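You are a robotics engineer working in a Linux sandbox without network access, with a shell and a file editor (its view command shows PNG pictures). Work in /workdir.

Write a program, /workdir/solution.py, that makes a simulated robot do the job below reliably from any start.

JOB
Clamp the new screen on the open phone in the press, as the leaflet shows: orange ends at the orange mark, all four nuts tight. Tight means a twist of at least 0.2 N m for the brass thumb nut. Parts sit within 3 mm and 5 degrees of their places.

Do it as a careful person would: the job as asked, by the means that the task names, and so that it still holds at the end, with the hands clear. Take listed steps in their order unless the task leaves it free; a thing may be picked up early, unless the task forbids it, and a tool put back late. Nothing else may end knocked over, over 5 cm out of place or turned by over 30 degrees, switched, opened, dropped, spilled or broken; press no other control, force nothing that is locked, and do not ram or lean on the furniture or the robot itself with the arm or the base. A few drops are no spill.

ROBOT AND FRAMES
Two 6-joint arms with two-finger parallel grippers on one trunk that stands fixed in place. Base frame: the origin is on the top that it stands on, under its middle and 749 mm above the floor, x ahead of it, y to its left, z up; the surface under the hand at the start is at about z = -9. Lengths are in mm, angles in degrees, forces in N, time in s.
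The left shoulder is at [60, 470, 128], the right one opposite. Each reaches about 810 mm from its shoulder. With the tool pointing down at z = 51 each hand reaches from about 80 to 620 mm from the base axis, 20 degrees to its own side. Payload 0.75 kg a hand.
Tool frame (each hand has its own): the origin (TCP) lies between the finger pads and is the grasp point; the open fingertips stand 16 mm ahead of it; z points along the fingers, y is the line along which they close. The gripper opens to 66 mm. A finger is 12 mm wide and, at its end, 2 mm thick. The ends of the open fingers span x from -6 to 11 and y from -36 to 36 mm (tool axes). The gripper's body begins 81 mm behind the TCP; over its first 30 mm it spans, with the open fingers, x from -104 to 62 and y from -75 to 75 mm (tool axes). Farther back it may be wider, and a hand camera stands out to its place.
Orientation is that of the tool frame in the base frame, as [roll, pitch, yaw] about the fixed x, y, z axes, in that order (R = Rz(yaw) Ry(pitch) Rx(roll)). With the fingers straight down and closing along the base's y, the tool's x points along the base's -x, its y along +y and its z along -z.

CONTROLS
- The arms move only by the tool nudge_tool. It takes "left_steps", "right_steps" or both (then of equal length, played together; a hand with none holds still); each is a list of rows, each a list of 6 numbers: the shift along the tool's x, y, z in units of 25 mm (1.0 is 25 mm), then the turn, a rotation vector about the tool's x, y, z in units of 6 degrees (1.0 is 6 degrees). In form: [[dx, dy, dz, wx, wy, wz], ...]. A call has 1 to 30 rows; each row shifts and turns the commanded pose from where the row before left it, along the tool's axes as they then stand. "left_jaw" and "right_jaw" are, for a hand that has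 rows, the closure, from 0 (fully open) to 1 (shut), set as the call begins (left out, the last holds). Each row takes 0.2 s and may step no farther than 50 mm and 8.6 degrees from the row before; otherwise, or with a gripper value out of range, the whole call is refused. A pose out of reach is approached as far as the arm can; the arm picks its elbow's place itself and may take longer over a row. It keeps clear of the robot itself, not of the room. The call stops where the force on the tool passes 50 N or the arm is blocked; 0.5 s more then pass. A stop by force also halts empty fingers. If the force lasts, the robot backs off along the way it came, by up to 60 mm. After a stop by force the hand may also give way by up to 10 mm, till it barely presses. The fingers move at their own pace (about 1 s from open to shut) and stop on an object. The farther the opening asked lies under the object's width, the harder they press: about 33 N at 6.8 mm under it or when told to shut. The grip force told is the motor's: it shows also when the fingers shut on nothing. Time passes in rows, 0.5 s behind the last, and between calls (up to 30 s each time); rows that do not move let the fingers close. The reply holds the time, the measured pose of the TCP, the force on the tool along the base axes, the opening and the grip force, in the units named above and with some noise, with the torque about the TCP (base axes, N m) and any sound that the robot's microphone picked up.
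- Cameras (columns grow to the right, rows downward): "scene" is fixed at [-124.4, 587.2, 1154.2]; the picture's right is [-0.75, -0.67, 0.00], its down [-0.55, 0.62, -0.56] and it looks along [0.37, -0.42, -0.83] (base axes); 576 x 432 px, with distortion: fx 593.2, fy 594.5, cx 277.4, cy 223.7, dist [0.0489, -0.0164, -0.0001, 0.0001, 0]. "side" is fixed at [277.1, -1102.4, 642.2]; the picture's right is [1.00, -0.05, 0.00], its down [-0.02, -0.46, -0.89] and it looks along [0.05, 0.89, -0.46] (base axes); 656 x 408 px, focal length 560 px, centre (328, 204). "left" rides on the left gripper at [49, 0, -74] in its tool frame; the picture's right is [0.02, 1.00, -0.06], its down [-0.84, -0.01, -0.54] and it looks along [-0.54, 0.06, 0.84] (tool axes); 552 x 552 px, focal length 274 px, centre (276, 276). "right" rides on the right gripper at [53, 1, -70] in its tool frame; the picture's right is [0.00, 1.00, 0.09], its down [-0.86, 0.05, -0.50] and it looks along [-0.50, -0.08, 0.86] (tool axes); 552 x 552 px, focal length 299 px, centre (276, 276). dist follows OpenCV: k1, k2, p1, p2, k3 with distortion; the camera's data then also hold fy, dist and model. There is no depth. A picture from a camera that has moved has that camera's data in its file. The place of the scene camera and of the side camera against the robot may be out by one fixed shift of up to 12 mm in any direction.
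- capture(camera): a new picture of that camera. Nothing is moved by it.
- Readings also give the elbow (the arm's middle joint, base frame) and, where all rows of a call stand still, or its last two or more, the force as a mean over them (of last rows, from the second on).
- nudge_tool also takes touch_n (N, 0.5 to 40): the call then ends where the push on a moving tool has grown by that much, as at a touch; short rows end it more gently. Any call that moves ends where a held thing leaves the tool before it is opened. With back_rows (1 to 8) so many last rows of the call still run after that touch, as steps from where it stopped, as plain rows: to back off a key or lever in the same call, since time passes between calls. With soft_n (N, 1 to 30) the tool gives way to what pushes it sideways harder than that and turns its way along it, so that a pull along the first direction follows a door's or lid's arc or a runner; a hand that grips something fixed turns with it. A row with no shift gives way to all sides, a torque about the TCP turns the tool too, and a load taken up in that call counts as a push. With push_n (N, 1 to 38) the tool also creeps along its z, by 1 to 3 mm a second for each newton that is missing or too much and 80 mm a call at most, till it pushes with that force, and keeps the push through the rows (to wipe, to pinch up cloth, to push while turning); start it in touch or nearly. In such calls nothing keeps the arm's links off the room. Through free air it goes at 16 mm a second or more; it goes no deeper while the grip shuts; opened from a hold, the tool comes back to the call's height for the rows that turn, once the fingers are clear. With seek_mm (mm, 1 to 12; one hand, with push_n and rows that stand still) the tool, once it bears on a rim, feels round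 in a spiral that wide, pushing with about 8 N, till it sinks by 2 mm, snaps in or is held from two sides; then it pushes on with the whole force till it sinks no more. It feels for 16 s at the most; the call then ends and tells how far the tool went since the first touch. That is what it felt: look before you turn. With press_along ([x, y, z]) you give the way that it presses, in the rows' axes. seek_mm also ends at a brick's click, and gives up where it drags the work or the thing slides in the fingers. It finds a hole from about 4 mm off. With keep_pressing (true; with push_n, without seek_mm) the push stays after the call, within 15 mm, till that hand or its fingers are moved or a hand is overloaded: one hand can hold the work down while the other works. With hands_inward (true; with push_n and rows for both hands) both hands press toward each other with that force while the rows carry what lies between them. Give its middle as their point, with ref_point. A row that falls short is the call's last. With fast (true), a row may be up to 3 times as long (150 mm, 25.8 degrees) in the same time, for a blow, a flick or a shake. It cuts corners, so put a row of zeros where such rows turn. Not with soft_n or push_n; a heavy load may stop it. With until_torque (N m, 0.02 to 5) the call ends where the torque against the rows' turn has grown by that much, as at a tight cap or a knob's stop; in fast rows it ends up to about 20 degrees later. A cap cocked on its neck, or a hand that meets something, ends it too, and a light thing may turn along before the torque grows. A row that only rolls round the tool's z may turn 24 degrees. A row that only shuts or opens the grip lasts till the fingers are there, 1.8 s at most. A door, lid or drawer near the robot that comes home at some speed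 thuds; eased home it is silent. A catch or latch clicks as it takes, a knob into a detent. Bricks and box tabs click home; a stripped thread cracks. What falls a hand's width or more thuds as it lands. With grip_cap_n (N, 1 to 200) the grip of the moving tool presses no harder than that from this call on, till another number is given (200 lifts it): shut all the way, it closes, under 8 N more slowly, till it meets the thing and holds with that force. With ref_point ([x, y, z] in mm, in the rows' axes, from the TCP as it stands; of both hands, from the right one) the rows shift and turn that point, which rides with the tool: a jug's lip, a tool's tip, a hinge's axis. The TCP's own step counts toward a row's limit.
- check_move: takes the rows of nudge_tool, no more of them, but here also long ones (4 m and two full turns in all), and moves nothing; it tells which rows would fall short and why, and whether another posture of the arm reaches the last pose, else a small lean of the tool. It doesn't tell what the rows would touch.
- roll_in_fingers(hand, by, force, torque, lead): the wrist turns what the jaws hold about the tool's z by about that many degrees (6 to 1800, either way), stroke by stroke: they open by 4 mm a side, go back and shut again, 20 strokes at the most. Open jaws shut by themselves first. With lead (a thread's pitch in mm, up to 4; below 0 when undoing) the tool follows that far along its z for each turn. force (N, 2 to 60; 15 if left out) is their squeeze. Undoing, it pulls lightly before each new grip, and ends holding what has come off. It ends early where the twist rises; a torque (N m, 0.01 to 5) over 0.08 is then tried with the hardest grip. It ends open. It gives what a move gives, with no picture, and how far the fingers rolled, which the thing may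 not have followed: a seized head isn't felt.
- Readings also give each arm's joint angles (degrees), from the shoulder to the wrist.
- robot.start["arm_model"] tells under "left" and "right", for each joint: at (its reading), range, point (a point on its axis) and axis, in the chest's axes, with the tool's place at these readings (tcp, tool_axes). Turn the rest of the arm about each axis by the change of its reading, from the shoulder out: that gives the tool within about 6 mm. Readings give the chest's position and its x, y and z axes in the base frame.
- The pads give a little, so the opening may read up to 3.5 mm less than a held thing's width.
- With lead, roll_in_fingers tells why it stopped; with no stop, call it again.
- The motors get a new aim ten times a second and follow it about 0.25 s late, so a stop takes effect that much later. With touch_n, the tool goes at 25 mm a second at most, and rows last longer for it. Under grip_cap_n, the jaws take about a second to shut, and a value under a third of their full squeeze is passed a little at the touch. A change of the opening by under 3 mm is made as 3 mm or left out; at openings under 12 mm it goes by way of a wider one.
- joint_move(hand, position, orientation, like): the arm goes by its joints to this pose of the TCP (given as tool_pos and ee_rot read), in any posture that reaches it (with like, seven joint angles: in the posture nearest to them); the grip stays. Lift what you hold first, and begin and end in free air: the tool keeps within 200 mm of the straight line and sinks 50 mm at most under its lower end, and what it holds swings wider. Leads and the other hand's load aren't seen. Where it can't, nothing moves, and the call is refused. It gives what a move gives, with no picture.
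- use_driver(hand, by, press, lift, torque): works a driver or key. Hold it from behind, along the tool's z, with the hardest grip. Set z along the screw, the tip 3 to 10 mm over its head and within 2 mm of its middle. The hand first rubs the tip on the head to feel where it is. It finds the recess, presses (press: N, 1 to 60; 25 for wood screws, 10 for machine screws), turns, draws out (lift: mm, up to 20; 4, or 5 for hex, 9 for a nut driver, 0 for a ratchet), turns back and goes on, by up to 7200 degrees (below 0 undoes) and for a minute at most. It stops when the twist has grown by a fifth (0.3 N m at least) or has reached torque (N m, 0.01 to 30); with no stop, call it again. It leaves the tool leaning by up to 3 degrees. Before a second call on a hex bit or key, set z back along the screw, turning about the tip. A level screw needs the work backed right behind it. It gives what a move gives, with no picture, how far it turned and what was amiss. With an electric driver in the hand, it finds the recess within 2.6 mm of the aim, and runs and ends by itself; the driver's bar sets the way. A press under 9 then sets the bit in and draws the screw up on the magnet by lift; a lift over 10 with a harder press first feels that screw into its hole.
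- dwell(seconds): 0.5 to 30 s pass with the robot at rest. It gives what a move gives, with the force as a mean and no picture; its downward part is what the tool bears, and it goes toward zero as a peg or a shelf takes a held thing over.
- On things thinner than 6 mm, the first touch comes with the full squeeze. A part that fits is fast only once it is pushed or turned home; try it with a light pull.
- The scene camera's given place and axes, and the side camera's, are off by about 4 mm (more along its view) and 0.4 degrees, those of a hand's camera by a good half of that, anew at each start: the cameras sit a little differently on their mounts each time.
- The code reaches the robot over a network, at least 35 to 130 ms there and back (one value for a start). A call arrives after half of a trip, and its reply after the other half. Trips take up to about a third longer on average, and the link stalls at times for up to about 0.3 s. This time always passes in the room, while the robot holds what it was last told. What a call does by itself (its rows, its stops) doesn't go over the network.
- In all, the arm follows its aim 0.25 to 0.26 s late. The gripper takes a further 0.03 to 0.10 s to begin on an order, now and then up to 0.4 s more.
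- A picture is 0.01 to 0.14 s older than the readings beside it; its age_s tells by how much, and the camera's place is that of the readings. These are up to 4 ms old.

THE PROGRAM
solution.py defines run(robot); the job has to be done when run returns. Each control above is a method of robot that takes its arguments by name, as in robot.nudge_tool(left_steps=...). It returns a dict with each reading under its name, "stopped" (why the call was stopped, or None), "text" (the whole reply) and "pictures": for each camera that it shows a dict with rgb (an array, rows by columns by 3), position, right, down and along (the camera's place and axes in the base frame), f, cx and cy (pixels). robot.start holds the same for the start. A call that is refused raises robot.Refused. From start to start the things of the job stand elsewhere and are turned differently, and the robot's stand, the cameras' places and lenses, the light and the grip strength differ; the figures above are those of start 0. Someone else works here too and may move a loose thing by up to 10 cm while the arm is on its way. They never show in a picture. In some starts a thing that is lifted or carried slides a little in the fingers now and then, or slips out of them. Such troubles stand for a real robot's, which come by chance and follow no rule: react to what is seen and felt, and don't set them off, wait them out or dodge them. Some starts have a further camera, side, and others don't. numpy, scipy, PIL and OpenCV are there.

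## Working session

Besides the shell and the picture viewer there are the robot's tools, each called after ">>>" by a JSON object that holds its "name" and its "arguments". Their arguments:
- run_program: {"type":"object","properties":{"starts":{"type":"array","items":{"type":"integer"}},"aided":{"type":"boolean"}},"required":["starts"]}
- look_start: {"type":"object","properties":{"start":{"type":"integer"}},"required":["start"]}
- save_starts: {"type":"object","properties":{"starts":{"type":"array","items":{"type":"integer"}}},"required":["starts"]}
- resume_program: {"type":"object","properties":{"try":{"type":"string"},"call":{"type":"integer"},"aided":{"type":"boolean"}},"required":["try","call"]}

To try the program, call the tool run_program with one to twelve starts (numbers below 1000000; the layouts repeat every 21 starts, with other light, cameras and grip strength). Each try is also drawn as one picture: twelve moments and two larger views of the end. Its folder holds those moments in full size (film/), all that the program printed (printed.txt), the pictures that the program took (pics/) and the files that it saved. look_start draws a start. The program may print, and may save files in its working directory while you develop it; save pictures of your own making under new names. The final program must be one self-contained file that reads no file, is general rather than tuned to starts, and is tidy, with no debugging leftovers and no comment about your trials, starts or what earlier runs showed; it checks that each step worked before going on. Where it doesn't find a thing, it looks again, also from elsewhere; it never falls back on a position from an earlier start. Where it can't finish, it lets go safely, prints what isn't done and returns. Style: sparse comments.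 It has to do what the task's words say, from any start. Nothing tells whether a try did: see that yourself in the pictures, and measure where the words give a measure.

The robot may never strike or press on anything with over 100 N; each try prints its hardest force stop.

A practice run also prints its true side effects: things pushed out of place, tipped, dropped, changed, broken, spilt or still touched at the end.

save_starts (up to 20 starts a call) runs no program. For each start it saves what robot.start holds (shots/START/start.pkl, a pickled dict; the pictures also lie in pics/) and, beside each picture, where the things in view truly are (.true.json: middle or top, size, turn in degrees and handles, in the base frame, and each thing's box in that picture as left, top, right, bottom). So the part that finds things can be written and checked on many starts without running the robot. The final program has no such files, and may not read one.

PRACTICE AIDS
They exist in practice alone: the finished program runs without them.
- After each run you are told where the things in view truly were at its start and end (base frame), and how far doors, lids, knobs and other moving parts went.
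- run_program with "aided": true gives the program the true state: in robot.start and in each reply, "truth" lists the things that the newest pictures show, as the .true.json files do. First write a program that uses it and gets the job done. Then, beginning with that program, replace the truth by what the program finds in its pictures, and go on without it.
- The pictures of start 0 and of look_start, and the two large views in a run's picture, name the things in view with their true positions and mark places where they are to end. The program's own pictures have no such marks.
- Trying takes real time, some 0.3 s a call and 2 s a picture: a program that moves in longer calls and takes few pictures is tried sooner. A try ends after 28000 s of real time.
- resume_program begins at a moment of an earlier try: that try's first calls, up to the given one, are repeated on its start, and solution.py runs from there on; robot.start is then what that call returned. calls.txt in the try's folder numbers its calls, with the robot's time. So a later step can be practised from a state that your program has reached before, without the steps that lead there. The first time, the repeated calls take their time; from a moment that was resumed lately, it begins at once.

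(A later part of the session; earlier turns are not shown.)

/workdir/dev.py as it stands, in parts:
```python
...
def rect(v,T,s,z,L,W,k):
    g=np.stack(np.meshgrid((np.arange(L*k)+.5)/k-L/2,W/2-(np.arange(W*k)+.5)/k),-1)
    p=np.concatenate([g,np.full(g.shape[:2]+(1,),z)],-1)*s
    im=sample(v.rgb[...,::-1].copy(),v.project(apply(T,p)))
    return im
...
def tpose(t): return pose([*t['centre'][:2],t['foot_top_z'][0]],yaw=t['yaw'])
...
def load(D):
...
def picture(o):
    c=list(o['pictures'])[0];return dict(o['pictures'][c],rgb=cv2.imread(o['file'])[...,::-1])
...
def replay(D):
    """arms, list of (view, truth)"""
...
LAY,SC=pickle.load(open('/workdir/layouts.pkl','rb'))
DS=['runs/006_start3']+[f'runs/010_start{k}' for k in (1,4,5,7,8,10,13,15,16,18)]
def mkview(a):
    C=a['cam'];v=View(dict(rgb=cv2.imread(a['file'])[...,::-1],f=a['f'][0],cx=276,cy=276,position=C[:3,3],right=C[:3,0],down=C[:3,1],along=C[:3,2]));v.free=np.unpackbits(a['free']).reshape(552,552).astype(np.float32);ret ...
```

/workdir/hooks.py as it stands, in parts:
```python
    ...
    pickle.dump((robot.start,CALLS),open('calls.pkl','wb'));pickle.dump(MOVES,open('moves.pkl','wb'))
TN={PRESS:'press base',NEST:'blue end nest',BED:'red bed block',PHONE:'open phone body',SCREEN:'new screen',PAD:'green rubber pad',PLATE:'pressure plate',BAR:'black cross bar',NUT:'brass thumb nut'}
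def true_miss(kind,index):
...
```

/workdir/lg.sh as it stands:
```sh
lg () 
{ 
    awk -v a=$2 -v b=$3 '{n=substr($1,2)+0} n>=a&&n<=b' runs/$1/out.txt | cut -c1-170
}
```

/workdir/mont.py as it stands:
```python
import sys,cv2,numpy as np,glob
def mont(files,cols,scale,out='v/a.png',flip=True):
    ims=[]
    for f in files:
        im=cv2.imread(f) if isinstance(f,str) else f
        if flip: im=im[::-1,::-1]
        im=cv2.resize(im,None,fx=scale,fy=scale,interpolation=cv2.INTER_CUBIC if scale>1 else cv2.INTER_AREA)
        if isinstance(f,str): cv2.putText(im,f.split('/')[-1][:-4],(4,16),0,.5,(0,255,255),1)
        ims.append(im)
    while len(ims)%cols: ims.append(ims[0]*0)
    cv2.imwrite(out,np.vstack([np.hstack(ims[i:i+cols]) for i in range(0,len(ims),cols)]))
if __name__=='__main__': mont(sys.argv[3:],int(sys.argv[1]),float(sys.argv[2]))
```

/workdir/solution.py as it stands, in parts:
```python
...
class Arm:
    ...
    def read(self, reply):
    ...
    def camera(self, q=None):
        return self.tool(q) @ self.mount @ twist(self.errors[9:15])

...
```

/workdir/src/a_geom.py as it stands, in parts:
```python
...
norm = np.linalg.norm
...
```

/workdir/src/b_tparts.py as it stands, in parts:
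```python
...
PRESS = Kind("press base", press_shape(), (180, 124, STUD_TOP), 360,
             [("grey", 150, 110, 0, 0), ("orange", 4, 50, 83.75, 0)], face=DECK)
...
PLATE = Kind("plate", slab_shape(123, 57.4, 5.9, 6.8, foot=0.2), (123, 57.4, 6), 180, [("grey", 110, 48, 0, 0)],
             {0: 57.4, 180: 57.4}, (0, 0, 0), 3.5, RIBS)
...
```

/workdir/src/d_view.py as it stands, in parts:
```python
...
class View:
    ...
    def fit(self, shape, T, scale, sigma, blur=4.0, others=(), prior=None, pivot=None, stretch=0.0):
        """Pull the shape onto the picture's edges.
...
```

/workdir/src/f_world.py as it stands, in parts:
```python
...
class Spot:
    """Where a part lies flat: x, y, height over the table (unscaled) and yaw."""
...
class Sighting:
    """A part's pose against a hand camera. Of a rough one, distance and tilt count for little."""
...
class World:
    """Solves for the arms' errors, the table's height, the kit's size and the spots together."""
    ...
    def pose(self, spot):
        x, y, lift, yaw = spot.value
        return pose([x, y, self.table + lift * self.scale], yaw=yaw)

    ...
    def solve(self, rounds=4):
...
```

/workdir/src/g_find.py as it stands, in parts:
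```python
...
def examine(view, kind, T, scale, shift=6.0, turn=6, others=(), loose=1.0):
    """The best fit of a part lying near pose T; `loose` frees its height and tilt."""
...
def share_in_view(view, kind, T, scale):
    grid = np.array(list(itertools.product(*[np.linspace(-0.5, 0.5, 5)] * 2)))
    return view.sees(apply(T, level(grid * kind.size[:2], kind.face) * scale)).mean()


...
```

```bash
cd /workdir && . ./lg.sh; lg 017_start12 40 420 | cut -c1-140 | grep -v stock | head -150
```

```text
[40] calib left 0.72
[42] calib left 0.76
[42] misfit [2.74 0.86 1.62 3.73 3.25] -4.076771066909593 1.0617533873968459
[46] calib right 0.69
[48] calib right 0.59
[50] calib right 0.7
[52] calib right 0.7
[54] calib right 0.72
[54] misfit [0.92 2.62 1.93 1.36 0.07] -4.473143705613535 1.06073062154247
[54] === MOVE bed [218.97 164.79  -4.47] 0 left (0, 0) 9.2 110.7
[58] locate bed 0.86 0.86 112 [ 0.4  -1.08 -0.26 -0.01 -0.16 -0.21]
[60] locate bed 0.87 0.87 113 [ 0.71 -0.39 -1.32 -0.01  0.11 -0.02]
[64] locate bed 0.91 0.91 113 [ 0.15 -0.18 -0.55  0.02  0.03 -0.01]
[65] at grasp [ 0.02 -0.12 -0.03  0.15 -0.02  0.17] [0.1, -0.7, 2.1]
[66] width 36.3 38.2
[68] load 0.76 0.76 78 [-0.97  0.64  0.75  0.44 -0.24  0.26] 36.3
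[70] base 0.7 177 [-0.41  0.17  0.38 -0.55 -0.04 -0.04]
[70] load 0.84 0.84 80 [ 0.15  0.02  0.22  0.12 -1.08  0.31] 36.3
[72] base 0.68 191 [ 0.03  0.15  0.8  -0.36  0.16 -0.07]
[72] load 0.83 0.83 80 [ 0.01 -0.18 -0.48 -0.14  0.05  0.15] 36.3
[78] lined up [-2.66 -0.76  1.47 -0.18  0.44 -0.05]
[79] down 0.0 [ 0.17  0.24 -0.6   0.03 -0.09  0.1 ] [-1.0, 6.3, 0.3]
[80] base 0.67 184 [-0.11  0.13  0.01 -0.34  0.15 -0.05]
[80] load 0.85 0.85 72 [ 0.03  0.1  -0.06 -0.23 -0.04 -0.47] 36.3
[80] release [ 0.18  0.35 -0.54  0.3  -0.18  0.58]
[84] base 0.66 294 [-0.07  0.14 -0.44 -0.29 -0.12  0.03]
[84] CONFIRM bed 0.69 [-0.35  0.43  0.4   0.03 -0.12  0.89] TRUE [-1.   0.3  2.3] yaw 0 tilt 0 base [178.0, -32.0] -72.0
[84] === MOVE nest [312.33 -34.85  -4.47] 0 right (90, 0) 0.0 182.6
[88] locate nest 0.76 0.76 126 [-0.86 -1.26 -0.08  0.01 -0.05 -0.  ]
[90] locate nest 0.72 0.72 125 [-0.42 -0.05 -0.17 -0.   -0.08  0.11]
[95] locate nest 0.63 0.63 132 [-0.25  0.26 -0.69  0.28 -0.08  0.15]
[96] at grasp [-0.14  0.75  0.81 -0.07  0.1   0.15] [-0.4, 0.8, 1.5]
[97] width 9.2 9.9
[99] load 0.7 0.7 93 [ 0.38  0.8   0.42  0.19 -0.46  0.07] 9.2
[101] base 0.67 211 [-0.11  0.1  -0.28  0.16  0.08 -0.02]
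[101] load 0.68 0.68 93 [-0.03  0.02  0.16 -0.05 -0.02 -0.06] 9.2
[103] base 0.62 97 [-0.01  0.04 -0.14 -0.07  0.23 -0.07]
[103] load 0.7 0.7 94 [ 0.03 -0.01 -0.01 -0.12 -0.08  0.12] 9.2
[104] lined up [-0.03  0.13  9.34 -0.07 -0.09  0.03]
[105] down 0.0 [-0.46  0.4   0.57 -0.11 -0.31  0.02] [-1.3, -0.7, 5.7]
[106] base 0.62 79 [ 0.08  0.09 -0.38 -0.01  0.07 -0.27]
[106] load 0.71 0.71 94 [-0.02  0.03  0.08  0.   -0.07 -0.04] 9.2
[106] release [-0.51  0.5   0.75 -0.03 -0.32  0.13]
[110] base 0.67 211 [ 0.34  0.2  -0.08  0.22 -0.17  0.09]
[110] CONFIRM nest 0.7 [-0.28  0.54  0.53  0.19 -0.01  0.09] TRUE [-1.6 -0.2  2.3] yaw 0 tilt 0 base [178.0, -32.0] -72.0
[110] === MOVE nest [384.35 358.63  -4.47] 1 left (270, 0) 0.0 221.5
[114] locate nest 0.83 0.83 126 [-3.9   2.83 -0.51  0.09 -0.09  0.11]
[116] locate nest 0.83 0.83 125 [-0.42  0.1  -1.2   0.16 -0.14 -0.05]
[121] locate nest 0.87 0.87 99 [ 0.42  0.04 -0.97  0.04 -0.1  -0.1 ]
[125] at grasp [ 0.23  0.18 -0.26  0.    0.02  0.09] [-1.8, -0.2, 0.9]
[126] width 9.2 9.9
[128] load 0.81 0.81 66 [ 0.6  -0.08  0.88 -0.04 -0.03  0.23] 9.2
[130] base 0.64 214 [ 0.35 -1.01  0.28  0.03 -0.12 -0.06]
[130] load 0.79 0.79 66 [-0.04 -0.1   0.13  0.15 -0.1   0.1 ] 9.2
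[132] base 0.67 142 [-0.18 -0.54  0.14 -0.33 -0.03  0.11]
[132] load 0.82 0.82 64 [-0.   -0.02 -0.04  0.23 -0.17  0.01] 9.2
[133] lined up [-0.14  0.03  9.7  -0.08 -0.19  0.14]
[134] down 0.0 [-0.66  0.    0.55 -0.06 -0.19  0.05] [-0.7, -0.3, 2.2]
[135] base 0.76 122 [-0.11 -0.21  0.22 -0.25  0.12 -0.04]
[135] load 0.84 0.84 64 [ 0.01  0.04 -0.07  0.11 -0.13 -0.  ] 9.2
[135] release [-0.72 -0.08  0.48 -0.21 -0.08  0.05]
[139] base 0.62 210 [ 0.04  0.61  0.25  0.2  -0.08  0.02]
[139] CONFIRM nest 0.84 [-0.43 -0.16  0.66 -0.11  0.07 -0.07] TRUE [-0.6 -0.5  2.3] yaw 0 tilt 0 base [178.0, -32.0] -72.0
[139] === MOVE phone [ 427.21 -210.61    7.19] 0 right (0, 0) 0.0 266.4
[143] locate phone 0.86 0.86 244 [-8.44 -1.61 -0.34 -0.17 -0.03 -0.49]
[145] locate phone 0.88 0.88 242 [ 0.24 -0.25  0.69 -0.34  0.3   0.12]
[148] locate phone 0.85 0.85 241 [-0.03  0.1  -0.26 -0.23  0.47 -0.01]
[149] at grasp [ 0.32  0.01  0.6  -0.05 -0.25  0.32] [-0.3, 0.4, 2.5]
[150] width 61.1 61.2
[152] load 0.83 0.83 226 [ 0.2   0.77 -0.15 -0.02  0.55  0.03] 61.1
[155] base 0.62 74 [ 0.14  1.17  0.26 -0.17 -0.23  0.08]
[155] load 0.81 0.81 226 [-0.    0.02  0.07 -0.    0.08  0.03] 61.1
[157] base 0.65 121 [-0.12 -0.24  0.22 -0.14 -0.2  -0.03]
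[157] load 0.82 0.82 226 [-0.05  0.    0.05 -0.04  0.02 -0.  ] 61.1
[161] lined up [ 0.02 -0.06 24.61 -0.12 -0.07 -0.07]
[162] down 15.165289254720339 [-0.57  0.77 15.13 -0.05 -0.09 -0.02] [-1.4, 0.5, 0.4]
[163] base 0.67 119 [-0.04  0.12  0.11 -0.02 -0.07 -0.05]
[163] load 0.81 0.81 226 [-0.02 -0.01  0.05 -0.11  0.11  0.01] 61.1
[164] down 0.0 [-1.31  0.84  0.87  0.16  0.21  0.03] [-0.4, 1.2, 2.9]
[165] base 0.75 98 [-0.33 -0.05 -0.05 -0.02  0.   -0.01]
[165] load 0.77 0.77 226 [-0.02  0.01 -0.    0.08 -0.04 -0.01] 61.1
[165] release [-1.2   0.86  0.91  0.08  0.17  0.04]
[169] base 0.64 169 [ 0.4   0.32 -0.07 -0.25 -0.23  0.  ]
[169] CONFIRM phone 0.82 [-0.94  1.35  0.63  0.05 -0.06 -0.05] TRUE [-1.9  0.6  2.8] yaw 0 tilt 0 base [178.0, -32.0] -72.0
[169] === MOVE screen [ 350.4  -230.54    7.19] 0 right (180, 0) 12.1 313.0
[173] locate screen 0.8 0.8 218 [-0.26 -0.2  -1.13 -0.15 -0.2   0.05]
[175] locate screen 0.84 0.84 184 [-0.31  0.03  0.2  -0.33 -0.07  0.07]
[179] locate screen 0.85 0.85 173 [ 0.18  0.02 -0.03 -0.22 -0.23 -0.04]
[183] at grasp [ 0.55  0.12 -0.15 -0.13 -0.1   0.  ] [0.8, 1.7, -0.3]
[184] width 60.7 61.2
[186] load 0.79 0.79 157 [-0.16 -0.09 -0.04 -0.31  0.24  0.08] 60.7
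[188] base 0.57 100 [ 0.15 -0.05  0.01 -0.33 -0.02 -0.28]
[188] load 0.76 0.76 157 [ 0.03 -0.04 -0.04 -0.09 -0.08 -0.  ] 60.7
[190] base 0.64 125 [ 0.06 -0.03 -0.02  0.01 -0.03  0.27]
[190] load 0.69 0.69 157 [ 0.03  0.01 -0.3   0.33 -0.25  0.01] 60.7
[194] lined up [ 0.18 -0.08 18.38  0.08 -0.16 -0.08]
[195] down 7.783232666998618 [-0.13  0.84  7.    0.01  0.08  0.07] [-0.9, 0.4, 1.1]
[196] base 0.68 112 [ 0.14 -0.    0.02  0.11 -0.15  0.15]
[196] load 0.68 0.68 157 [0.03 0.01 0.02 0.04 0.05 0.02] 60.7
[197] down 1.5 [-0.55 -0.07  2.74  0.24  0.12  0.23] [0.6, 0.5, 5.2]
[198] base 0.68 112 [-0.05  0.06  0.1   0.09 -0.13  0.1 ]
[198] load 0.69 0.69 157 [ 0.02  0.01  0.06  0.05 -0.02  0.01] 60.7
[198] release [-0.51 -0.09  2.66  0.28  0.15  0.18]
[202] base 0.67 166 [-0.07 -0.12 -0.06 -0.04  0.04  0.  ]
[202] CONFIRM screen 0.69 [-0.86  0.09  0.33 -0.03  0.24  0.07] TRUE [-1.3 -0.6  2.4] yaw 0 tilt 0 base [178.0, -31.0] -72.0
[202] === MOVE pad [409.53  10.62  -4.47] 0 left (0, 0) 6.7 357.8
[206] locate pad 0.87 0.87 134 [-1.07 -3.77 -0.93 -0.02  0.06 -0.22]
[208] locate pad 0.87 0.87 134 [-0.24  0.17 -1.4  -0.06  0.06 -0.02]
[213] locate pad 0.88 0.88 134 [-0.21 -0.07 -0.6   0.03  0.01 -0.03]
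[215] at grasp [-0.14  0.49  0.45 -0.14 -0.07 -0.03] [-4.2, 5.6, 1.0]
[216] width 60.3 60.2
[218] load 0.93 0.93 118 [-0.36  0.53 -0.65 -0.17  0.04  0.11] 60.3
[220] base 0.64 99 [ 0.01  1.09  1.5   0.62 -0.37  0.07]
[220] load 0.85 0.85 116 [ 0.01  0.06 -0.66 -0.12 -0.06  0.01] 60.1
[222] base 0.7 125 [-0.32 -0.53  0.   -0.14  0.01 -0.05]
[222] load 0.84 0.84 116 [ 0.02 -0.01 -0.08  0.08  0.04 -0.  ] 60.1
[227] lined up [-0.01 -0.33 15.23 -0.02 -0.1   0.02]
[228] down 5.142295785997177 [-1.07  0.16  3.02 -0.03  0.04  0.08] [-0.8, 1.4, 1.8]
[229] base 0.75 118 [ 0.16 -0.54  0.12 -0.22  0.01 -0.06]
[229] load 0.87 0.87 116 [-0.06 -0.01 -0.14  0.01 -0.08  0.01] 60.1
[230] down 0.0 [ 0.7   0.05  1.3  -0.09 -0.43  0.12] [0.1, 2.6, 1.7]
[231] base 0.74 117 [-0.02 -0.13 -0.03 -0.25  0.07 -0.01]
[231] load 0.83 0.83 116 [ 0.03 -0.03 -0.36  0.04 -0.56  0.02] 60.1
[231] release [ 0.69  0.08  1.67 -0.11 -1.    0.1 ]
[235] base 0.7 181 [ 0.21 -0.18 -0.27 -0.29 -0.34  0.03]
[235] CONFIRM pad 0.89 [ 0.52  0.15  0.71  0.   -0.06  0.12] TRUE [ 1.  -0.3  2.7] yaw 180 tilt 0 base [178.0, -31.0] -72.0
[235] === MOVE plate [ 269.89 -255.17    7.19] 0 right (0, 0) 5.2 406.5
[239] locate plate 0.73 0.73 134 [ 0.57  0.23 -3.26 -0.23 -0.84  0.03]
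[241] locate plate 0.66 0.66 115 [ 0.69  0.05  0.2   0.01 -0.97  0.08]
[245] locate plate 0.62 0.62 112 [ 1.   -0.33  0.44 -0.01 -0.11 -0.2 ]
[246] at grasp [-0.39 -0.61 -0.42  0.35  0.13 -0.02] [1.9, 0.5, 1.9]
[247] width 60.7 60.6
[249] load 0.72 0.72 96 [-0.93 -0.67 -0.34 -0.31  0.83 -0.13] 60.7
[252] base 0.64 91 [ 0.38 -0.49  0.21 -0.3  -0.13 -0.03]
[252] load 0.69 0.69 93 [ 1.81  0.08  0.02  0.34 -0.98 -0.28] 60.7
[254] base 0.65 125 [-0.14  0.11 -0.1  -0.14 -0.07  0.  ]
[254] load 0.72 0.72 94 [ 0.76  0.2  -0.41  0.15 -0.06 -0.19] 60.7
[260] lined up [-1.24  0.84  7.96  0.13  0.22 -0.12]
[261] down 0.0 [-0.28  0.6   0.67  0.14  0.17 -0.1 ] [0.3, 0.7, 0.1]
[262] base 0.66 121 [ 0.11  0.21  0.06 -0.1   0.01 -0.08]
[262] load 0.72 0.72 94 [ 0.09 -0.02 -0.18  0.04 -0.32 -0.  ] 60.7
[262] release [-0.39  0.5   0.83  0.1  -0.15 -0.07]
[266] base 0.66 166 [ 0.46  0.13 -0.05 -0.18 -0.27  0.03]
[266] CONFIRM plate 0.63 [ 0.6   0.79 -0.51  0.   -0.11 -0.44] TRUE [0.  0.  2.2] yaw -1 tilt 0 base [178.0, -31.0] -72.0
[266] === MOVE bar [104.56 136.24  -4.47] 1 left (90, 0) 8.3 453.2
[270] locate bar 0.91 0.91 166 [-2.83 -3.91 -0.14 -0.09  0.01 -0.14]
[272] locate bar 0.92 0.92 166 [ 0.08  0.44 -0.49 -0.21  0.01  0.02]
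[275] locate bar 0.91 0.91 166 [-0.16  0.01 -0.55 -0.32  0.01 -0.07]
[276] at grasp [ 0.1   0.53 -0.36 -0.22  0.09 -0.03] [-1.0, -1.3, 2.4]
[277] width 18.5 19.0
```

```bash
cd /workdir && grep -h -B3 "has been moved" runs/01[67]_*/out.txt | grep locate | cut -c1-120; cat > rp.py <<'E'
# rp.py RUN... : replay old runs' own program against the recorded replies, dumping the state at each stock-taking
import sys,glob,pickle,os,cv2,numpy as np
from dev import load,picture
class End(BaseException): pass
for D in sys.argv[1:]:
    r,calls=load(D);src=open(D+'/solution.py').read().split('# ======== development hooks')[0]
    G=dict(dbg=lambda *a:None,true_miss=lambda *a:'');exec(src,G)
    class Fake:
        start=r.start;t=0;i=0;truth=None
        class Refused(Exception):pass
        def __getattr__(s,name):
            def f(**kw):
                if s.i>=len(calls) or calls[s.i][0]!=name: raise End()
                n,k,o=calls[s.i];s.i+=1
                if isinstance(o,str): raise s.Refused(o)
                s.truth=o.get('truth',s.truth)
                if name=='capture':
                    if 'file' not in o: raise End()
                    s.file=o['file'];o=dict(o,pictures={kw['camera']:picture(o)})
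                return o
            return f
    F=G['SPY']=Fake();out=[]
    look=G['Arm'].look
    def lk(s): v=look(s);v.file=F.file;v.truth=F.truth;return v
    G['Arm'].look=lk
    ts=G['Job'].take_stock
    def take(s,views):
        out.append(dict(D=D,call=F.i,table=s.world.table,scale=s.scale,base=s.base,parts=[(p.kind.name,p.T,p.seat) for p in s.parts],
          views=[dict(file=v.file,cam=v.arm.camera(v.q),f=v.f,free=np.packbits(v.free>0),truth=v.truth,side=v.arm.side) for v in views]))
        ts(s,views)
    G['Job'].take_stock=take
    try: G['run'](F)
    except End: pass
    except Exception as e: print('exc',e)
    print(D,F.i,len(calls),len(out),flush=True);pickle.dump(out,open(D+'/stock.pkl','wb'))
E
export OMP_NUM_THREADS=1; (python3 rp.py runs/016_* runs/017_start{1,10,12,13,14} > rp1.log 2>&1 &) ; timeout 570 python3 rp.py runs/017_start{18,2,3,6,8,4,5}; cat rp1.log
```

```text
[230] locate pad 0.18 0.7 134 [ -2.28 -19.49   0.73  -0.15  -0.04   1.57]
[118] locate nest 0.77 0.77 154 [-0.82 -0.5   0.28 -0.19  0.1   0.56]
[120] locate nest 0.1 0.64 145 [-23.61 -50.61  -0.13  -0.28   0.07  -3.73]
[127] locate nest 0.16 0.68 154 [-14.24 -35.17  -0.25  -0.02   0.06  -2.87]
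[333] locate plate 0.45 0.45 134 [ 4.08 -1.05 -0.24 -0.04  0.01  0.21]
[335] locate plate 0.47 0.47 134 [-0.88 -2.03 -0.44  0.06 -0.   -0.01]
[340] locate plate 0.36 0.51 93 [-32.97 -33.21   0.51  -0.04   0.03 -90.03]
[345] locate plate 0.45 0.64 98 [-29.5  124.07   0.04  -0.    -0.02 174.1 ]
[314] locate plate 0.57 0.74 134 [16.52  1.51 -1.07  0.11 -0.14  0.48]
runs/017_start18 274 294 3
Not done: the right arm does not reach that far
runs/017_start2 279 279 1
Not done: the left arm stopped (stopped in row 6 (left hand): the held thing left the tool; the commanded pose is now the measured one)
runs/017_start3 240 240 1
runs/017_start6 275 308 2
runs/017_start8 398 402 4
runs/016_start0 806 806 1
Not done: the screen cannot be made out in the hand
runs/016_start7 222 222 1
Not done: the right arm does not reach that far
runs/017_start1 350 350 1
```

```bash
cd /workdir && cat rp1.log; for d in 016_start0 017_start12 017_start13 017_start4 017_start5; do echo $d; grep -E "tight\?|nut down|wiggled" runs/$d/out.txt | sed 's/base.*//' | cut -c1-250 | head -24; done
```

```text
runs/016_start0 806 806 1
Not done: the screen cannot be made out in the hand
runs/016_start7 222 222 1
Not done: the right arm does not reach that far
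runs/017_start1 350 350 1
runs/017_start10 238 291 3
016_start0
[380] nut down [-0.31 -0.17 -2.22  0.02 -0.03 -0.11] TRUE [ 0.4 -0.8 -3.3] yaw -152 tilt 0 
[454] tight? 1660.0 [0.01, 0.07, 0.02, 0.09, 0.04, 0.1, 0.4] [0.22, 0.29, 0.34, 0.38, 0.41, 0.45, 0.55, 0.58] 25.6 TRUE [ 0.4 -0.8 -8.3] yaw 74 tilt 0 
[480] nut down [ 0.52  0.16 -3.25  0.03 -0.08 -0.01] TRUE [ 0.9  0.2 -3.3] yaw -67 tilt 0 
[552] tight? 1620.0 [0.08, 0.08, 0.03, 0.17, 0.4] [0.33, 0.37, 0.46, 0.48, 0.48, 0.48, 0.5, 0.55] 25.1 TRUE [ 0.9  0.2 -8.3] yaw 154 tilt 0 
[598] nut down [ 0.39  0.68 -2.76  0.12 -0.02  0.12] TRUE [-0.4  0.8 -3.3] yaw 54 tilt 0 
[670] tight? 1620.0 [0.06, 0.08, 0.05, 0.09, 0.37] [0.22, 0.31, 0.34, 0.36, 0.39, 0.42, 0.43, 0.44] 25.2 TRUE [-0.4  0.8 -8.3] yaw -82 tilt 0 
[721] nut down [-0.53 -0.22 -1.35  0.09  0.25 -0.1 ] TRUE [-1.4  1.1 -1.3] yaw 155 tilt 2 
[722] wiggled [-0.06 -0.04 -1.65  0.17  0.28 -0.2 ] TRUE [-0.9 -0.2 -3.3] yaw 170 tilt 6 
[803] tight? 1800.0 [0.01, 0.1, 0.05, 0.07, 0.06, 0.06, 0.05, 0.07, 0.04, 0.0, 0.05, 0.06, 0.06, 0.23] [0.26, 0.32, 0.32, 0.4, 0.43, 0.44, 0.49, 0.58] 25.8 TRUE [ 0.5  0.4 -8.3] yaw -9 tilt 0 
017_start12
[352] nut down [-0.33 -0.58 -2.78 -0.04 -0.   -0.24] TRUE [ 1.  -0.5 -2.2] yaw 151 tilt 0 
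[430] tight? 1760.0 [0.1, 0.1, 0.11, 0.08, 0.12, 0.11, 0.1, 0.07, 0.07, 0.13, 0.1, 0.41] [0.27, 0.38, 0.42, 0.44, 0.44, 0.52, 0.57, 0.6] 27.5 TRUE [ 1.  -0.5 -8.2] yaw -89 tilt 0 
[457] nut down [ 0.08 -0.08 -3.14  0.01  0.01 -0.06] TRUE [-0.2 -0.2 -2.2] yaw 3 tilt 0 
[544] tight? 1820.0 [0.43] [0.3, 0.31, 0.41, 0.46, 0.48, 0.49, 0.55, 0.59] 27.1 TRUE [-0.2 -0.2 -8.2] yaw 122 tilt 0 
[572] nut down [ 0.02  0.1  -1.95  0.32  0.14 -0.04] TRUE [-0.   0.2 -2.2] yaw 139 tilt 0 
[662] tight? 1860.0 [0.13, 0.09, 0.28] [0.32, 0.33, 0.39, 0.4, 0.41, 0.52, 0.52, 0.6] 27.5 TRUE [-0.   0.2 -8.2] yaw -100 tilt 0 
[687] nut down [-0.53  0.32 -3.09 -0.05  0.44 -0.01] TRUE [ 0.2  0.2 -2.2] yaw -22 tilt 0 
[763] tight? 1720.0 [0.1, 0.07, 0.11, 0.08, 0.12, 0.07, 0.11, 0.1, 0.06, 0.31] [0.31, 0.37, 0.39, 0.4, 0.45, 0.46, 0.53, 0.57] 27.5 TRUE [ 0.2  0.2 -8.2] yaw 98 tilt 0 
017_start13
[330] wiggled [-2.81 -1.92  9.25 -0.08  0.21 -0.11]
[342] wiggled [-2.35 -1.47  9.24 -0.07 -0.15  0.01]
[354] wiggled [-0.11  1.33  1.81 -1.67 -4.    0.3 ]
[462] nut down [-0.01 -0.12 -2.28 -0.26  0.07 -0.04] TRUE [ 0.3  0.7 -2.8] yaw -58 tilt 0 
[542] tight? 1760.0 [0.08, 0.07, 0.07, 0.07, 0.1, 0.07, 0.07, 0.06, 0.06, 0.09, 0.09, 0.29] [0.01, 0.27, 0.27, 0.29, 0.29, 0.37, 0.38, 0.39] 26.3 TRUE [ 0.3  0.7 -8.8] yaw 76 tilt 0 
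[568] nut down [ 1.03  1.28 -0.21  0.36 -0.37  0.18] TRUE [-1.6  0.9 -0.8] yaw -141 tilt 1 
[569] wiggled [ 0.26  0.35 -2.11  0.43 -0.26 -0.22] TRUE [ 0.8 -0.7 -3.8] yaw -127 tilt 6 
[664] tight? 1960.0 [0.05, 0.04, 0.06, 0.07, 0.07, 0.05, 0.12, 0.32] [0.24, 0.33, 0.35, 0.38, 0.38, 0.43, 0.45, 0.47] 26.3 TRUE [ 0.8 -0.7 -8.8] yaw -77 tilt 0 
[706] nut down [-0.13 -0.23 -2.29  0.35 -0.1  -0.05] TRUE [ 0.4 -0.1 -2.8] yaw -74 tilt 0 
[784] tight? 1720.0 [0.06, 0.04, 0.0, 0.11, 0.04, 0.03, 0.11, 0.06, 0.13, 0.29] [0.23, 0.25, 0.31, 0.36, 0.37, 0.38, 0.41, 0.5] 26.3 TRUE [ 0.4 -0.1 -8.8] yaw 60 tilt 0 
[809] nut down [-0.7  -0.28 -3.05 -0.08  0.08  0.07] TRUE [ 0.7 -0.5 -2.8] yaw -36 tilt 0 
[899] tight? 1860.0 [0.08, 0.11, 0.28] [0.27, 0.3, 0.31, 0.35, 0.39, 0.46, 0.47, 0.49] 25.9 TRUE [ 0.7 -0.5 -8.8] yaw 101 tilt 0 
017_start4
[79] wiggled [-1.79  0.29  3.62 -0.08 -3.45  0.02]
[91] wiggled [-1.39 -0.7   5.47 -0.01 -1.04  0.03]
[103] wiggled [-0.25 -0.62  6.52  0.14 -2.55 -0.04]
[115] wiggled [ 1.32 -1.29 11.04  0.07 -1.21  0.33]
[442] nut down [-0.12 -0.17 -2.15 -0.11 -0.04 -0.12] TRUE [-0.1 -0.2 -2.4] yaw 14 tilt 0 
[525] tight? 1780.0 [0.01, 0.09, 0.08, 0.09, 0.04, 0.02, 0.09, 0.09, 0.09, 0.05, 0.03, 0.12, 0.26] [-0.02, 0.07, 0.1, 0.2, 0.23, 0.23, 0.29, 0.32] 21.4 TRUE [ 0.5 -0.5 -8.4] yaw 140 tilt 0 
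[568] nut down [ 0.11 -0.23  1.9  -0.32  0.1   0.27] TRUE [0.7 0.4 4.6] yaw 112 tilt 0 
[569] wiggled [ 0.08 -0.51  1.94 -0.53 -0.05  0.02] TRUE [0.7 0.4 4.6] yaw 112 tilt 0 
[578] nut down [-0.53 -0.58  3.19 -0.55 -0.18 -0.04] TRUE [ 1.2 -1.7  4.6] yaw 111 tilt 1 
[579] wiggled [-0.48 -0.84  3.19 -0.68 -0.23  0.05] TRUE [ 1.2 -1.7  4.6] yaw 111 tilt 1 
[588] nut down [-0.68 -0.6   3.66 -0.58 -0.09 -0.01] TRUE [ 1.2 -1.7  4.6] yaw 111 tilt 1 
[589] wiggled [-0.73 -0.54  3.7  -0.67 -0.25 -0.01] TRUE [ 1.2 -1.7  4.6] yaw 111 tilt 1 
[598] nut down [-0.8  -0.37  4.05 -0.39 -0.   -0.17] TRUE [ 1.2 -1.7  4.6] yaw 111 tilt 0 
[599] wiggled [-0.48 -1.03  4.25 -0.9  -0.33  0.05] TRUE [ 1.4 -0.8  5.6] yaw 111 tilt 1 
[632] nut down [ 0.23  1.08 -2.17  0.12  0.02  0.02] TRUE [ 0.5  0.3 -2.4] yaw 104 tilt 0 
[724] tight? 1900.0 [0.08, 0.01, 0.05, 0.15, 0.31] [0.1, 0.14, 0.14, 0.23, 0.23, 0.23, 0.27, 0.31] 24.2 TRUE [ 0.5  0.3 -8.4] yaw -130 tilt 0 
[733] tight? 1920.0 [0.08, 0.01, 0.05, 0.15, 0.31, 0.24] [0.08, 0.13, 0.18, 0.23, 0.24, 0.26, 0.27, 0.29] 24.2 TRUE [ 0.5  0.3 -8.4] yaw -132 tilt 0 
[742] tight? 1940.0 [0.08, 0.01, 0.05, 0.15, 0.31, 0.24, 0.23] [0.07, 0.15, 0.16, 0.23, 0.27, 0.31, 0.32, 0.32] 23.7 TRUE [ 0.5  0.3 -8.4] yaw -134 tilt 0 
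[769] nut down [ 1.39  0.28 -1.36  0.26 -0.07 -0.03] TRUE [ 0.  -0.2 -2.4] yaw 103 tilt 0 
[770] wiggled [ 1.48  0.33 -1.47  0.27 -0.21  0.06] TRUE [ 0.  -0.2 -2.4] yaw 103 tilt 0 
[845] tight? 1740.0 [0.04, 0.05, 0.04, 0.08, 0.06, 0.07, 0.08, 0.09, 0.04, 0.07, 0.26] [0.04, 0.13, 0.18, 0.2, 0.25, 0.3, 0.32, 0.34] 23.9 TRUE [ 0.  -0.2 -8.4] yaw -133 tilt 0 
[872] nut down [-0.41 -1.03 -1.57 -0.29  0.13 -0.11] TRUE [-0.   0.2 -3.4] yaw 167 tilt 6 
[968] tight? 1980.0 [0.04, 0.02, 0.07, 0.06, 0.06, 0.12, 0.08, 0.13, 0.32] [0.12, 0.14, 0.22, 0.24, 0.24, 0.26, 0.27, 0.3] 24.2 TRUE [-0.   0.2 -8.4] yaw 157 tilt 0 
[979] tight? 2040.0 [0.04, 0.02, 0.07, 0.06, 0.06, 0.12, 0.08, 0.13, 0.32, 0.21, 0.19, 0.29] [0.05, 0.11, 0.18, 0.19, 0.23, 0.23, 0.3, 0.31] 24.2 TRUE [-0.   0.2 -8.4] yaw 155 tilt 0 
017_start5
[277] wiggled [ 14.13  10.51   5.21   0.22 -12.82  -0.84]
[469] nut down [ 0.54 -0.85 -2.52 -0.11 -0.18 -0.09] TRUE [ 1.2 -2.8 -4.1] yaw -51 tilt 14 
[500] nut down [ 0.54  0.06 -1.24  0.01 -0.16  0.01] TRUE [ 0.3 -1.3 -3.1] yaw -74 tilt 0 
[501] wiggled [ 0.46 -0.03 -1.25 -0.26  0.08 -0.02] TRUE [ 0.3 -1.3 -3.1] yaw -74 tilt 0 
[510] nut down [-0.27 -0.12 -1.26 -0.09  0.24 -0.03] TRUE [ 0.6 -0.3 -3.1] yaw -74 tilt 2 
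[511] wiggled [-0.36 -0.25 -1.29 -0.28 -0.05 -0.23] TRUE [ 0.6 -0.3 -3.1] yaw -75 tilt 1 
[591] tight? 1760.0 [0.09, 0.07, 0.08, 0.11, 0.09, 0.08, 0.12, 0.05, 0.02, 0.04, 0.13, 0.37] [0.15, 0.15, 0.18, 0.21, 0.22, 0.22, 0.25, 0.3] 22.1 TRUE [-0.4 -0.1 -8.1] yaw 41 tilt 0 
[664] nut down [ 0.22  0.3  -2.2   0.24 -0.17  0.18] TRUE [ 0.4  1.2 -4.1] yaw 173 tilt 6 
[755] tight? 1860.0 [0.11, 0.12, 0.31] [0.16, 0.19, 0.21, 0.27, 0.3, 0.34, 0.39, 0.41] 26.5 TRUE [-0.5  0.5 -8.1] yaw -60 tilt 0 
[786] nut down [-0.44  2.14  3.68  0.55  0.43 -0.07] TRUE [-0.5 -0.6  5.9] yaw 74 tilt 0 
[787] wiggled [-0.58  2.26  3.67  0.39  0.4  -0.36] TRUE [-0.5 -0.6  5.9] yaw 74 tilt 0 
[796] nut down [-0.05 -0.44  5.1   0.25  0.28 -0.01] TRUE [-0.1  1.3  5.9] yaw 74 tilt 0 
[797] wiggled [-0.35  0.01  4.79  0.28  0.53 -0.42] TRUE [-0.3  0.3  5.9] yaw 74 tilt 0 
[806] nut down [-0.85  0.79  5.8   0.36  0.46  0.03] TRUE [0.7 0.1 5.9] yaw 74 tilt 1 
[807] wiggled [-1.09  1.3   6.07  0.55  0.76 -0.15] TRUE [ 0.5 -0.8  5.9] yaw 74 tilt 1 
[816] nut down [-1.04  1.66  6.37  0.67  0.56 -0.03] TRUE [ 0.5 -0.8  5.9] yaw 74 tilt 1 
[817] wiggled [-1.16  2.13  6.53  0.86  0.92 -0.42] TRUE [ 0.5 -0.8  5.9] yaw 74 tilt 1 
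[852] nut down [-0.26 -0.99  3.35 -0.83  0.23  0.01] TRUE [1.9 0.9 5.9] yaw -45 tilt 0 
[853] wiggled [-0.4  -1.51  3.53 -1.18  0.36 -0.01] TRUE [ 1.7 -0.1  5.9] yaw -45 tilt 1 
[862] nut down [ 0.62 -2.19  5.28 -0.79  0.27  0.19] TRUE [ 1.3 -2.   5.9] yaw -45 tilt 1 
[863] wiggled [ 0.09 -2.89  5.33 -1.18  0.34  0.12] TRUE [ 1.3 -2.   5.9] yaw -45 tilt 1 
[872] nut down [-0.56 -3.14  6.2  -0.88  0.28  0.03] TRUE [ 1.3 -2.   5.9] yaw -45 tilt 1 
[873] wiggled [-0.68 -3.06  6.36 -1.35  0.42 -0.04] TRUE [ 1.3 -2.   5.9] yaw -45 tilt 1 
[882] nut down [-0.92 -3.04  6.66 -1.25  0.35 -0.1 ] TRUE [ 1.3 -2.   5.9] yaw -45 tilt 2 
```

```bash
cd /workdir && . ./lg.sh; lg 017_start5 204 300 | cut -c1-140 | grep -v "base " | head -50; lg 017_start1 225 290 | grep -v "base " | cut -c1-140 | head -30; cat rp1.log | tail -3
```

```text
[204] === MOVE pad [462.96  -4.05  -5.97] 0 left (180, 15) 29.7 357.1
[209] locate pad 0.89 0.89 144 [ 0.73  0.32 -1.47  0.01 -0.32  0.14]
[211] locate pad 0.78 0.78 134 [ 0.14 -0.17 -0.73 -0.02  0.09  0.05]
[215] locate pad 0.86 0.86 113 [-0.23  0.09 -0.41  0.04 -0.1   0.  ]
[216] at grasp [ 0.02  0.57 -0.56  0.02 -0.36 -0.12] [-5.7, 6.5, 0.8]
[217] width 58.1 58.4
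[218]   reply nudge_tool stopped in row 5 (left hand): the held thing left the tool; the commanded pose is now the measured one ['stopped in
[218] TROUBLE the left arm stopped (stopped in row 5 (left hand): the held thing left the tool; the commanded pose is now the measured one)
[222] === MOVE pad [462.51  -3.54  -8.58] 0 left (0, -15) 33.0 389.7
[226] locate pad 0.89 0.89 134 [-2.46 -0.14  0.9  -0.03  0.03 -0.17]
[228] locate pad 0.85 0.85 134 [ 0.35 -0.53 -0.41 -0.04  0.01  0.09]
[233] locate pad 0.87 0.87 134 [-0.46  0.07  0.23 -0.04 -0.11  0.04]
[236] at grasp [ 0.14 -0.48 -0.94  0.14 -0.07  0.15] [-6.9, 7.6, 0.6]
[237] width 58.1 58.4
[238]   reply nudge_tool stopped in row 4 (left hand): the held thing left the tool; the commanded pose is now the measured one ['stopped in
[238] TROUBLE the left arm stopped (stopped in row 4 (left hand): the held thing left the tool; the commanded pose is now the measured one)
[242] === MOVE pad [464.03  -5.71  -7.86] 0 left (180, 22) 37.0 422.2
[246] locate pad 0.89 0.89 144 [ 0.49 -0.87 -0.02 -0.   -0.12  0.01]
[248] locate pad 0.83 0.83 144 [-0.18  0.08 -0.22 -0.01 -0.2   0.04]
[253] locate pad 0.85 0.85 124 [-0.17  0.06 -0.35  0.05 -0.22  0.01]
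[257] locate pad 0.85 0.85 114 [ 0.33 -0.04 -0.13  0.03 -0.11 -0.01]
[258] at grasp [ 0.06  0.52 -0.   -0.03  0.05  0.19] [-7.0, 7.5, 1.1]
[259] width 58.5 58.4
[261] load 0.81 0.81 96 [ 0.09  0.43 -0.09  0.04  0.19  0.  ] 58.5
[263] load 0.93 0.93 95 [-0.71  0.03 -0.23  0.27  0.12 -0.03] 58.1
[265] load 0.82 0.82 95 [-0.29  0.1  -0.18  0.16  0.05 -0.13] 58.1
[271] lined up [-0.05  1.27 14.52  0.29  0.05 -0.06]
[272] down 4.78195343218683 [-0.12 -0.22  3.2   0.13  0.07 -0.32] [1.1, -1.6, 1.8]
[273] load 0.86 0.86 96 [-0.01 -0.06 -0.39 -0.08 -0.07  0.06] 58.1
[274] down 0.0 [ 0.04  0.03 -0.83  0.    0.14 -0.06] [0.9, 0.2, 4.0]
[275] load 0.1 0.43 61 [  7.19  -0.28  -1.19  -0.16 -16.06  -0.38] 51.3
[277] load 0.14 0.33 44 [  5.45 -10.71  -4.06   0.69  12.46   1.34] 26.5
[277] wiggled [ 14.13  10.51   5.21   0.22 -12.82  -0.84]
[283] load 0.29 0.35 59 [-4.86  0.59  0.42  0.11  0.07 -0.27] 26.5
[227] locate pad 0.86 0.86 134 [ 0.11 -0.13 -0.34 -0.12 -0.09 -0.  ]
[229] at grasp [-0.52 -0.39 -0.11  0.03 -0.12  0.08] [-3.3, 3.3, -1.4]
[230] width 55.0 54.9
[232] load 0.85 0.85 116 [-0.51  0.56 -1.38  0.27  0.04 -0.03] 54.7
[235] load 0.76 0.76 116 [-0.03 -0.02 -0.15 -0.06 -0.24  0.01] 54.7
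[237] load 0.77 0.77 117 [ 0.03 -0.01 -0.28  0.19  0.07  0.06] 54.7
[243] lined up [-1.03  0.12 12.08  0.    0.24 -0.16]
[244] down 4.083975085669778 [-0.72  0.07  2.49  0.07  0.05  0.11] [0.9, -0.5, 2.4]
[245] load 0.85 0.85 116 [-0.06 -0.01  0.12  0.11  0.   -0.03] 54.7
[246] down 0.0 [ 0.65 -2.37 -0.41  0.02 -0.1  -0.59] [1.1, -1.6, 8.2]
[247] load 0.1 0.41 73 [  3.05  -0.41  -1.86  -0.16 -13.82  -0.34] 45.1
[249] load 0.13 0.33 73 [-7.44  8.57 -1.75  2.09 -5.8   1.71] 23.8
[249] wiggled [ 8.08  5.91  2.74 -2.42 -6.18 -1.31]
[251] load 0.28 0.35 69 [-6.26  3.07 -2.47  0.3   4.38  1.36] 23.8
[257] lined up [ 0.31 -0.19 14.05 -0.03 -0.08 -0.16]
[258] down 4.083975085669778 [-0.05  0.45  4.46  0.1  -0.05 -0.24] [-0.8, -0.2, 1.9]
[259] load 0.36 0.42 49 [  4.3   -3.53   1.75   0.99 -12.17   0.18] 23.8
[261] load 0.26 0.32 59 [-9.44  0.67 -4.37 -0.22  0.57  0.05] 23.5
[261] wiggled [ 9.27 -0.02  5.65  0.27  0.54 -0.18]
[262] down 0.0 [ 3.63 -1.27  5.62  0.36 -0.67 -0.43] [3.6, -10.0, 2.2]
[263] load 0.29 0.35 56 [-2.96 -5.28 -1.35 -0.14 -1.07  0.2 ] 23.5
[265] load 0.29 0.29 57 [-0.02 -1.95  0.48  0.02 -0.27 -0.56] 23.8
[265] wiggled [ 1.8  -4.65  4.81  0.3  -0.87 -0.14]
[267] load 0.19 0.31 56 [-5.71 -4.89 -2.31 -0.46  0.53 -1.75] 23.5
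[273] lined up [ 0.14 -0.28 11.78 -0.02 -0.17 -0.16]
[274] down 4.083975085669778 [-1.57 -0.8   3.9  -0.1   0.07 -0.19] [-1.0, 3.1, 0.9]
[275] load 0.23 0.29 61 [-0.12 -2.49  0.11 -0.64  0.4  -0.11] 23.5
[276] down 0.0 [ 0.08 -1.55  2.86 -0.    0.12 -0.31] [-4.6, 6.1, 3.0]
[277] load 0.28 0.28 62 [-0.1  -1.08  0.01  0.04  0.4  -0.05] 23.5
[279] load 0.36 0.36 61 [-0.32  1.26  1.05 -0.09  0.13  0.48] 23.5
Not done: the right arm does not reach that far
runs/017_start1 350 350 1
runs/017_start10 238 291 3
```

```bash
cd /workdir; cat rp1.log | tail -3; ls runs/*/stock.pkl | wc -l; cat > d3.py <<'E'
# stock.pkl for the old survey data sets
from dev import *
for D in DS:
    k=int(D.split('start')[1])%21;r,arms,views=replay(D);W=World(arms)
    b=[t for t in LAY[k] if t['name']=='press base'][0];spot=Spot(*b['centre'][:2],0,b['yaw']);S=PRESS.shape
    for v in views[4:9]+views[-5:]:
        v.T=v.arm.camera(v.q);f=examine(v,PRESS,W.pose(spot),W.scale,30,9,loose=4);f=v.fit(S,f.T,W.scale,[5,5,8,4,4,4],2)
        if f.score>.45: W.sightings.append(Sighting(spot,v,f));W.solve()
    pickle.dump([dict(D=D,call=0,table=W.table,scale=W.scale,base=W.pose(spot),parts=[],views=[dict(file=v.file,cam=v.arm.camera(v.q),f=v.f,free=np.packbits(v.free>0),truth=v.truth,side=v.arm.side) for v in views])],open(D+'/stock.pkl','wb'))
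E
OMP_NUM_THREADS=1 python3 d3.py; cat > t4.py <<'E'
from dev import *
ims=[]
for f in sorted(glob.glob('runs/*/stock.pkl')):
    s=pickle.load(open(f,'rb'))[0];k=int(s['D'].split('start')[1])%21
    t=[t for t in LAY[k] if t['name']=='new screen'][0];p=np.array(t['centre'])
    vs=[mkview(a) for a in s['views'] if a['side']=='right'];pl=[t for t in LAY[k] if t['name']=='pressure plate'][0]
    v=max(vs,key=lambda v:share_in_view(v,PLATE,tpose(pl),1)-norm(v.T[:3,3]-pl['centre'])/1000)
    im=rect(v,pose([p[0],p[1],s['table']],yaw=-90),1,15,220,330,1).copy();cv2.putText(im,s['D'][5:],(3,12),0,.45,(0,0,255));ims.append(im)
ims+=[ims[0]*0]*(27-len(ims))
cv2.imwrite('v/a.png',np.vstack([np.hstack(ims[i*9:i*9+9]) for i in range(3)]))
E
OMP_NUM_THREADS=1 python3 t4.py
```

```text
runs/017_start13 902 902 1
Not done: the grip missed the plate
runs/017_start14 366 366 3
14
```

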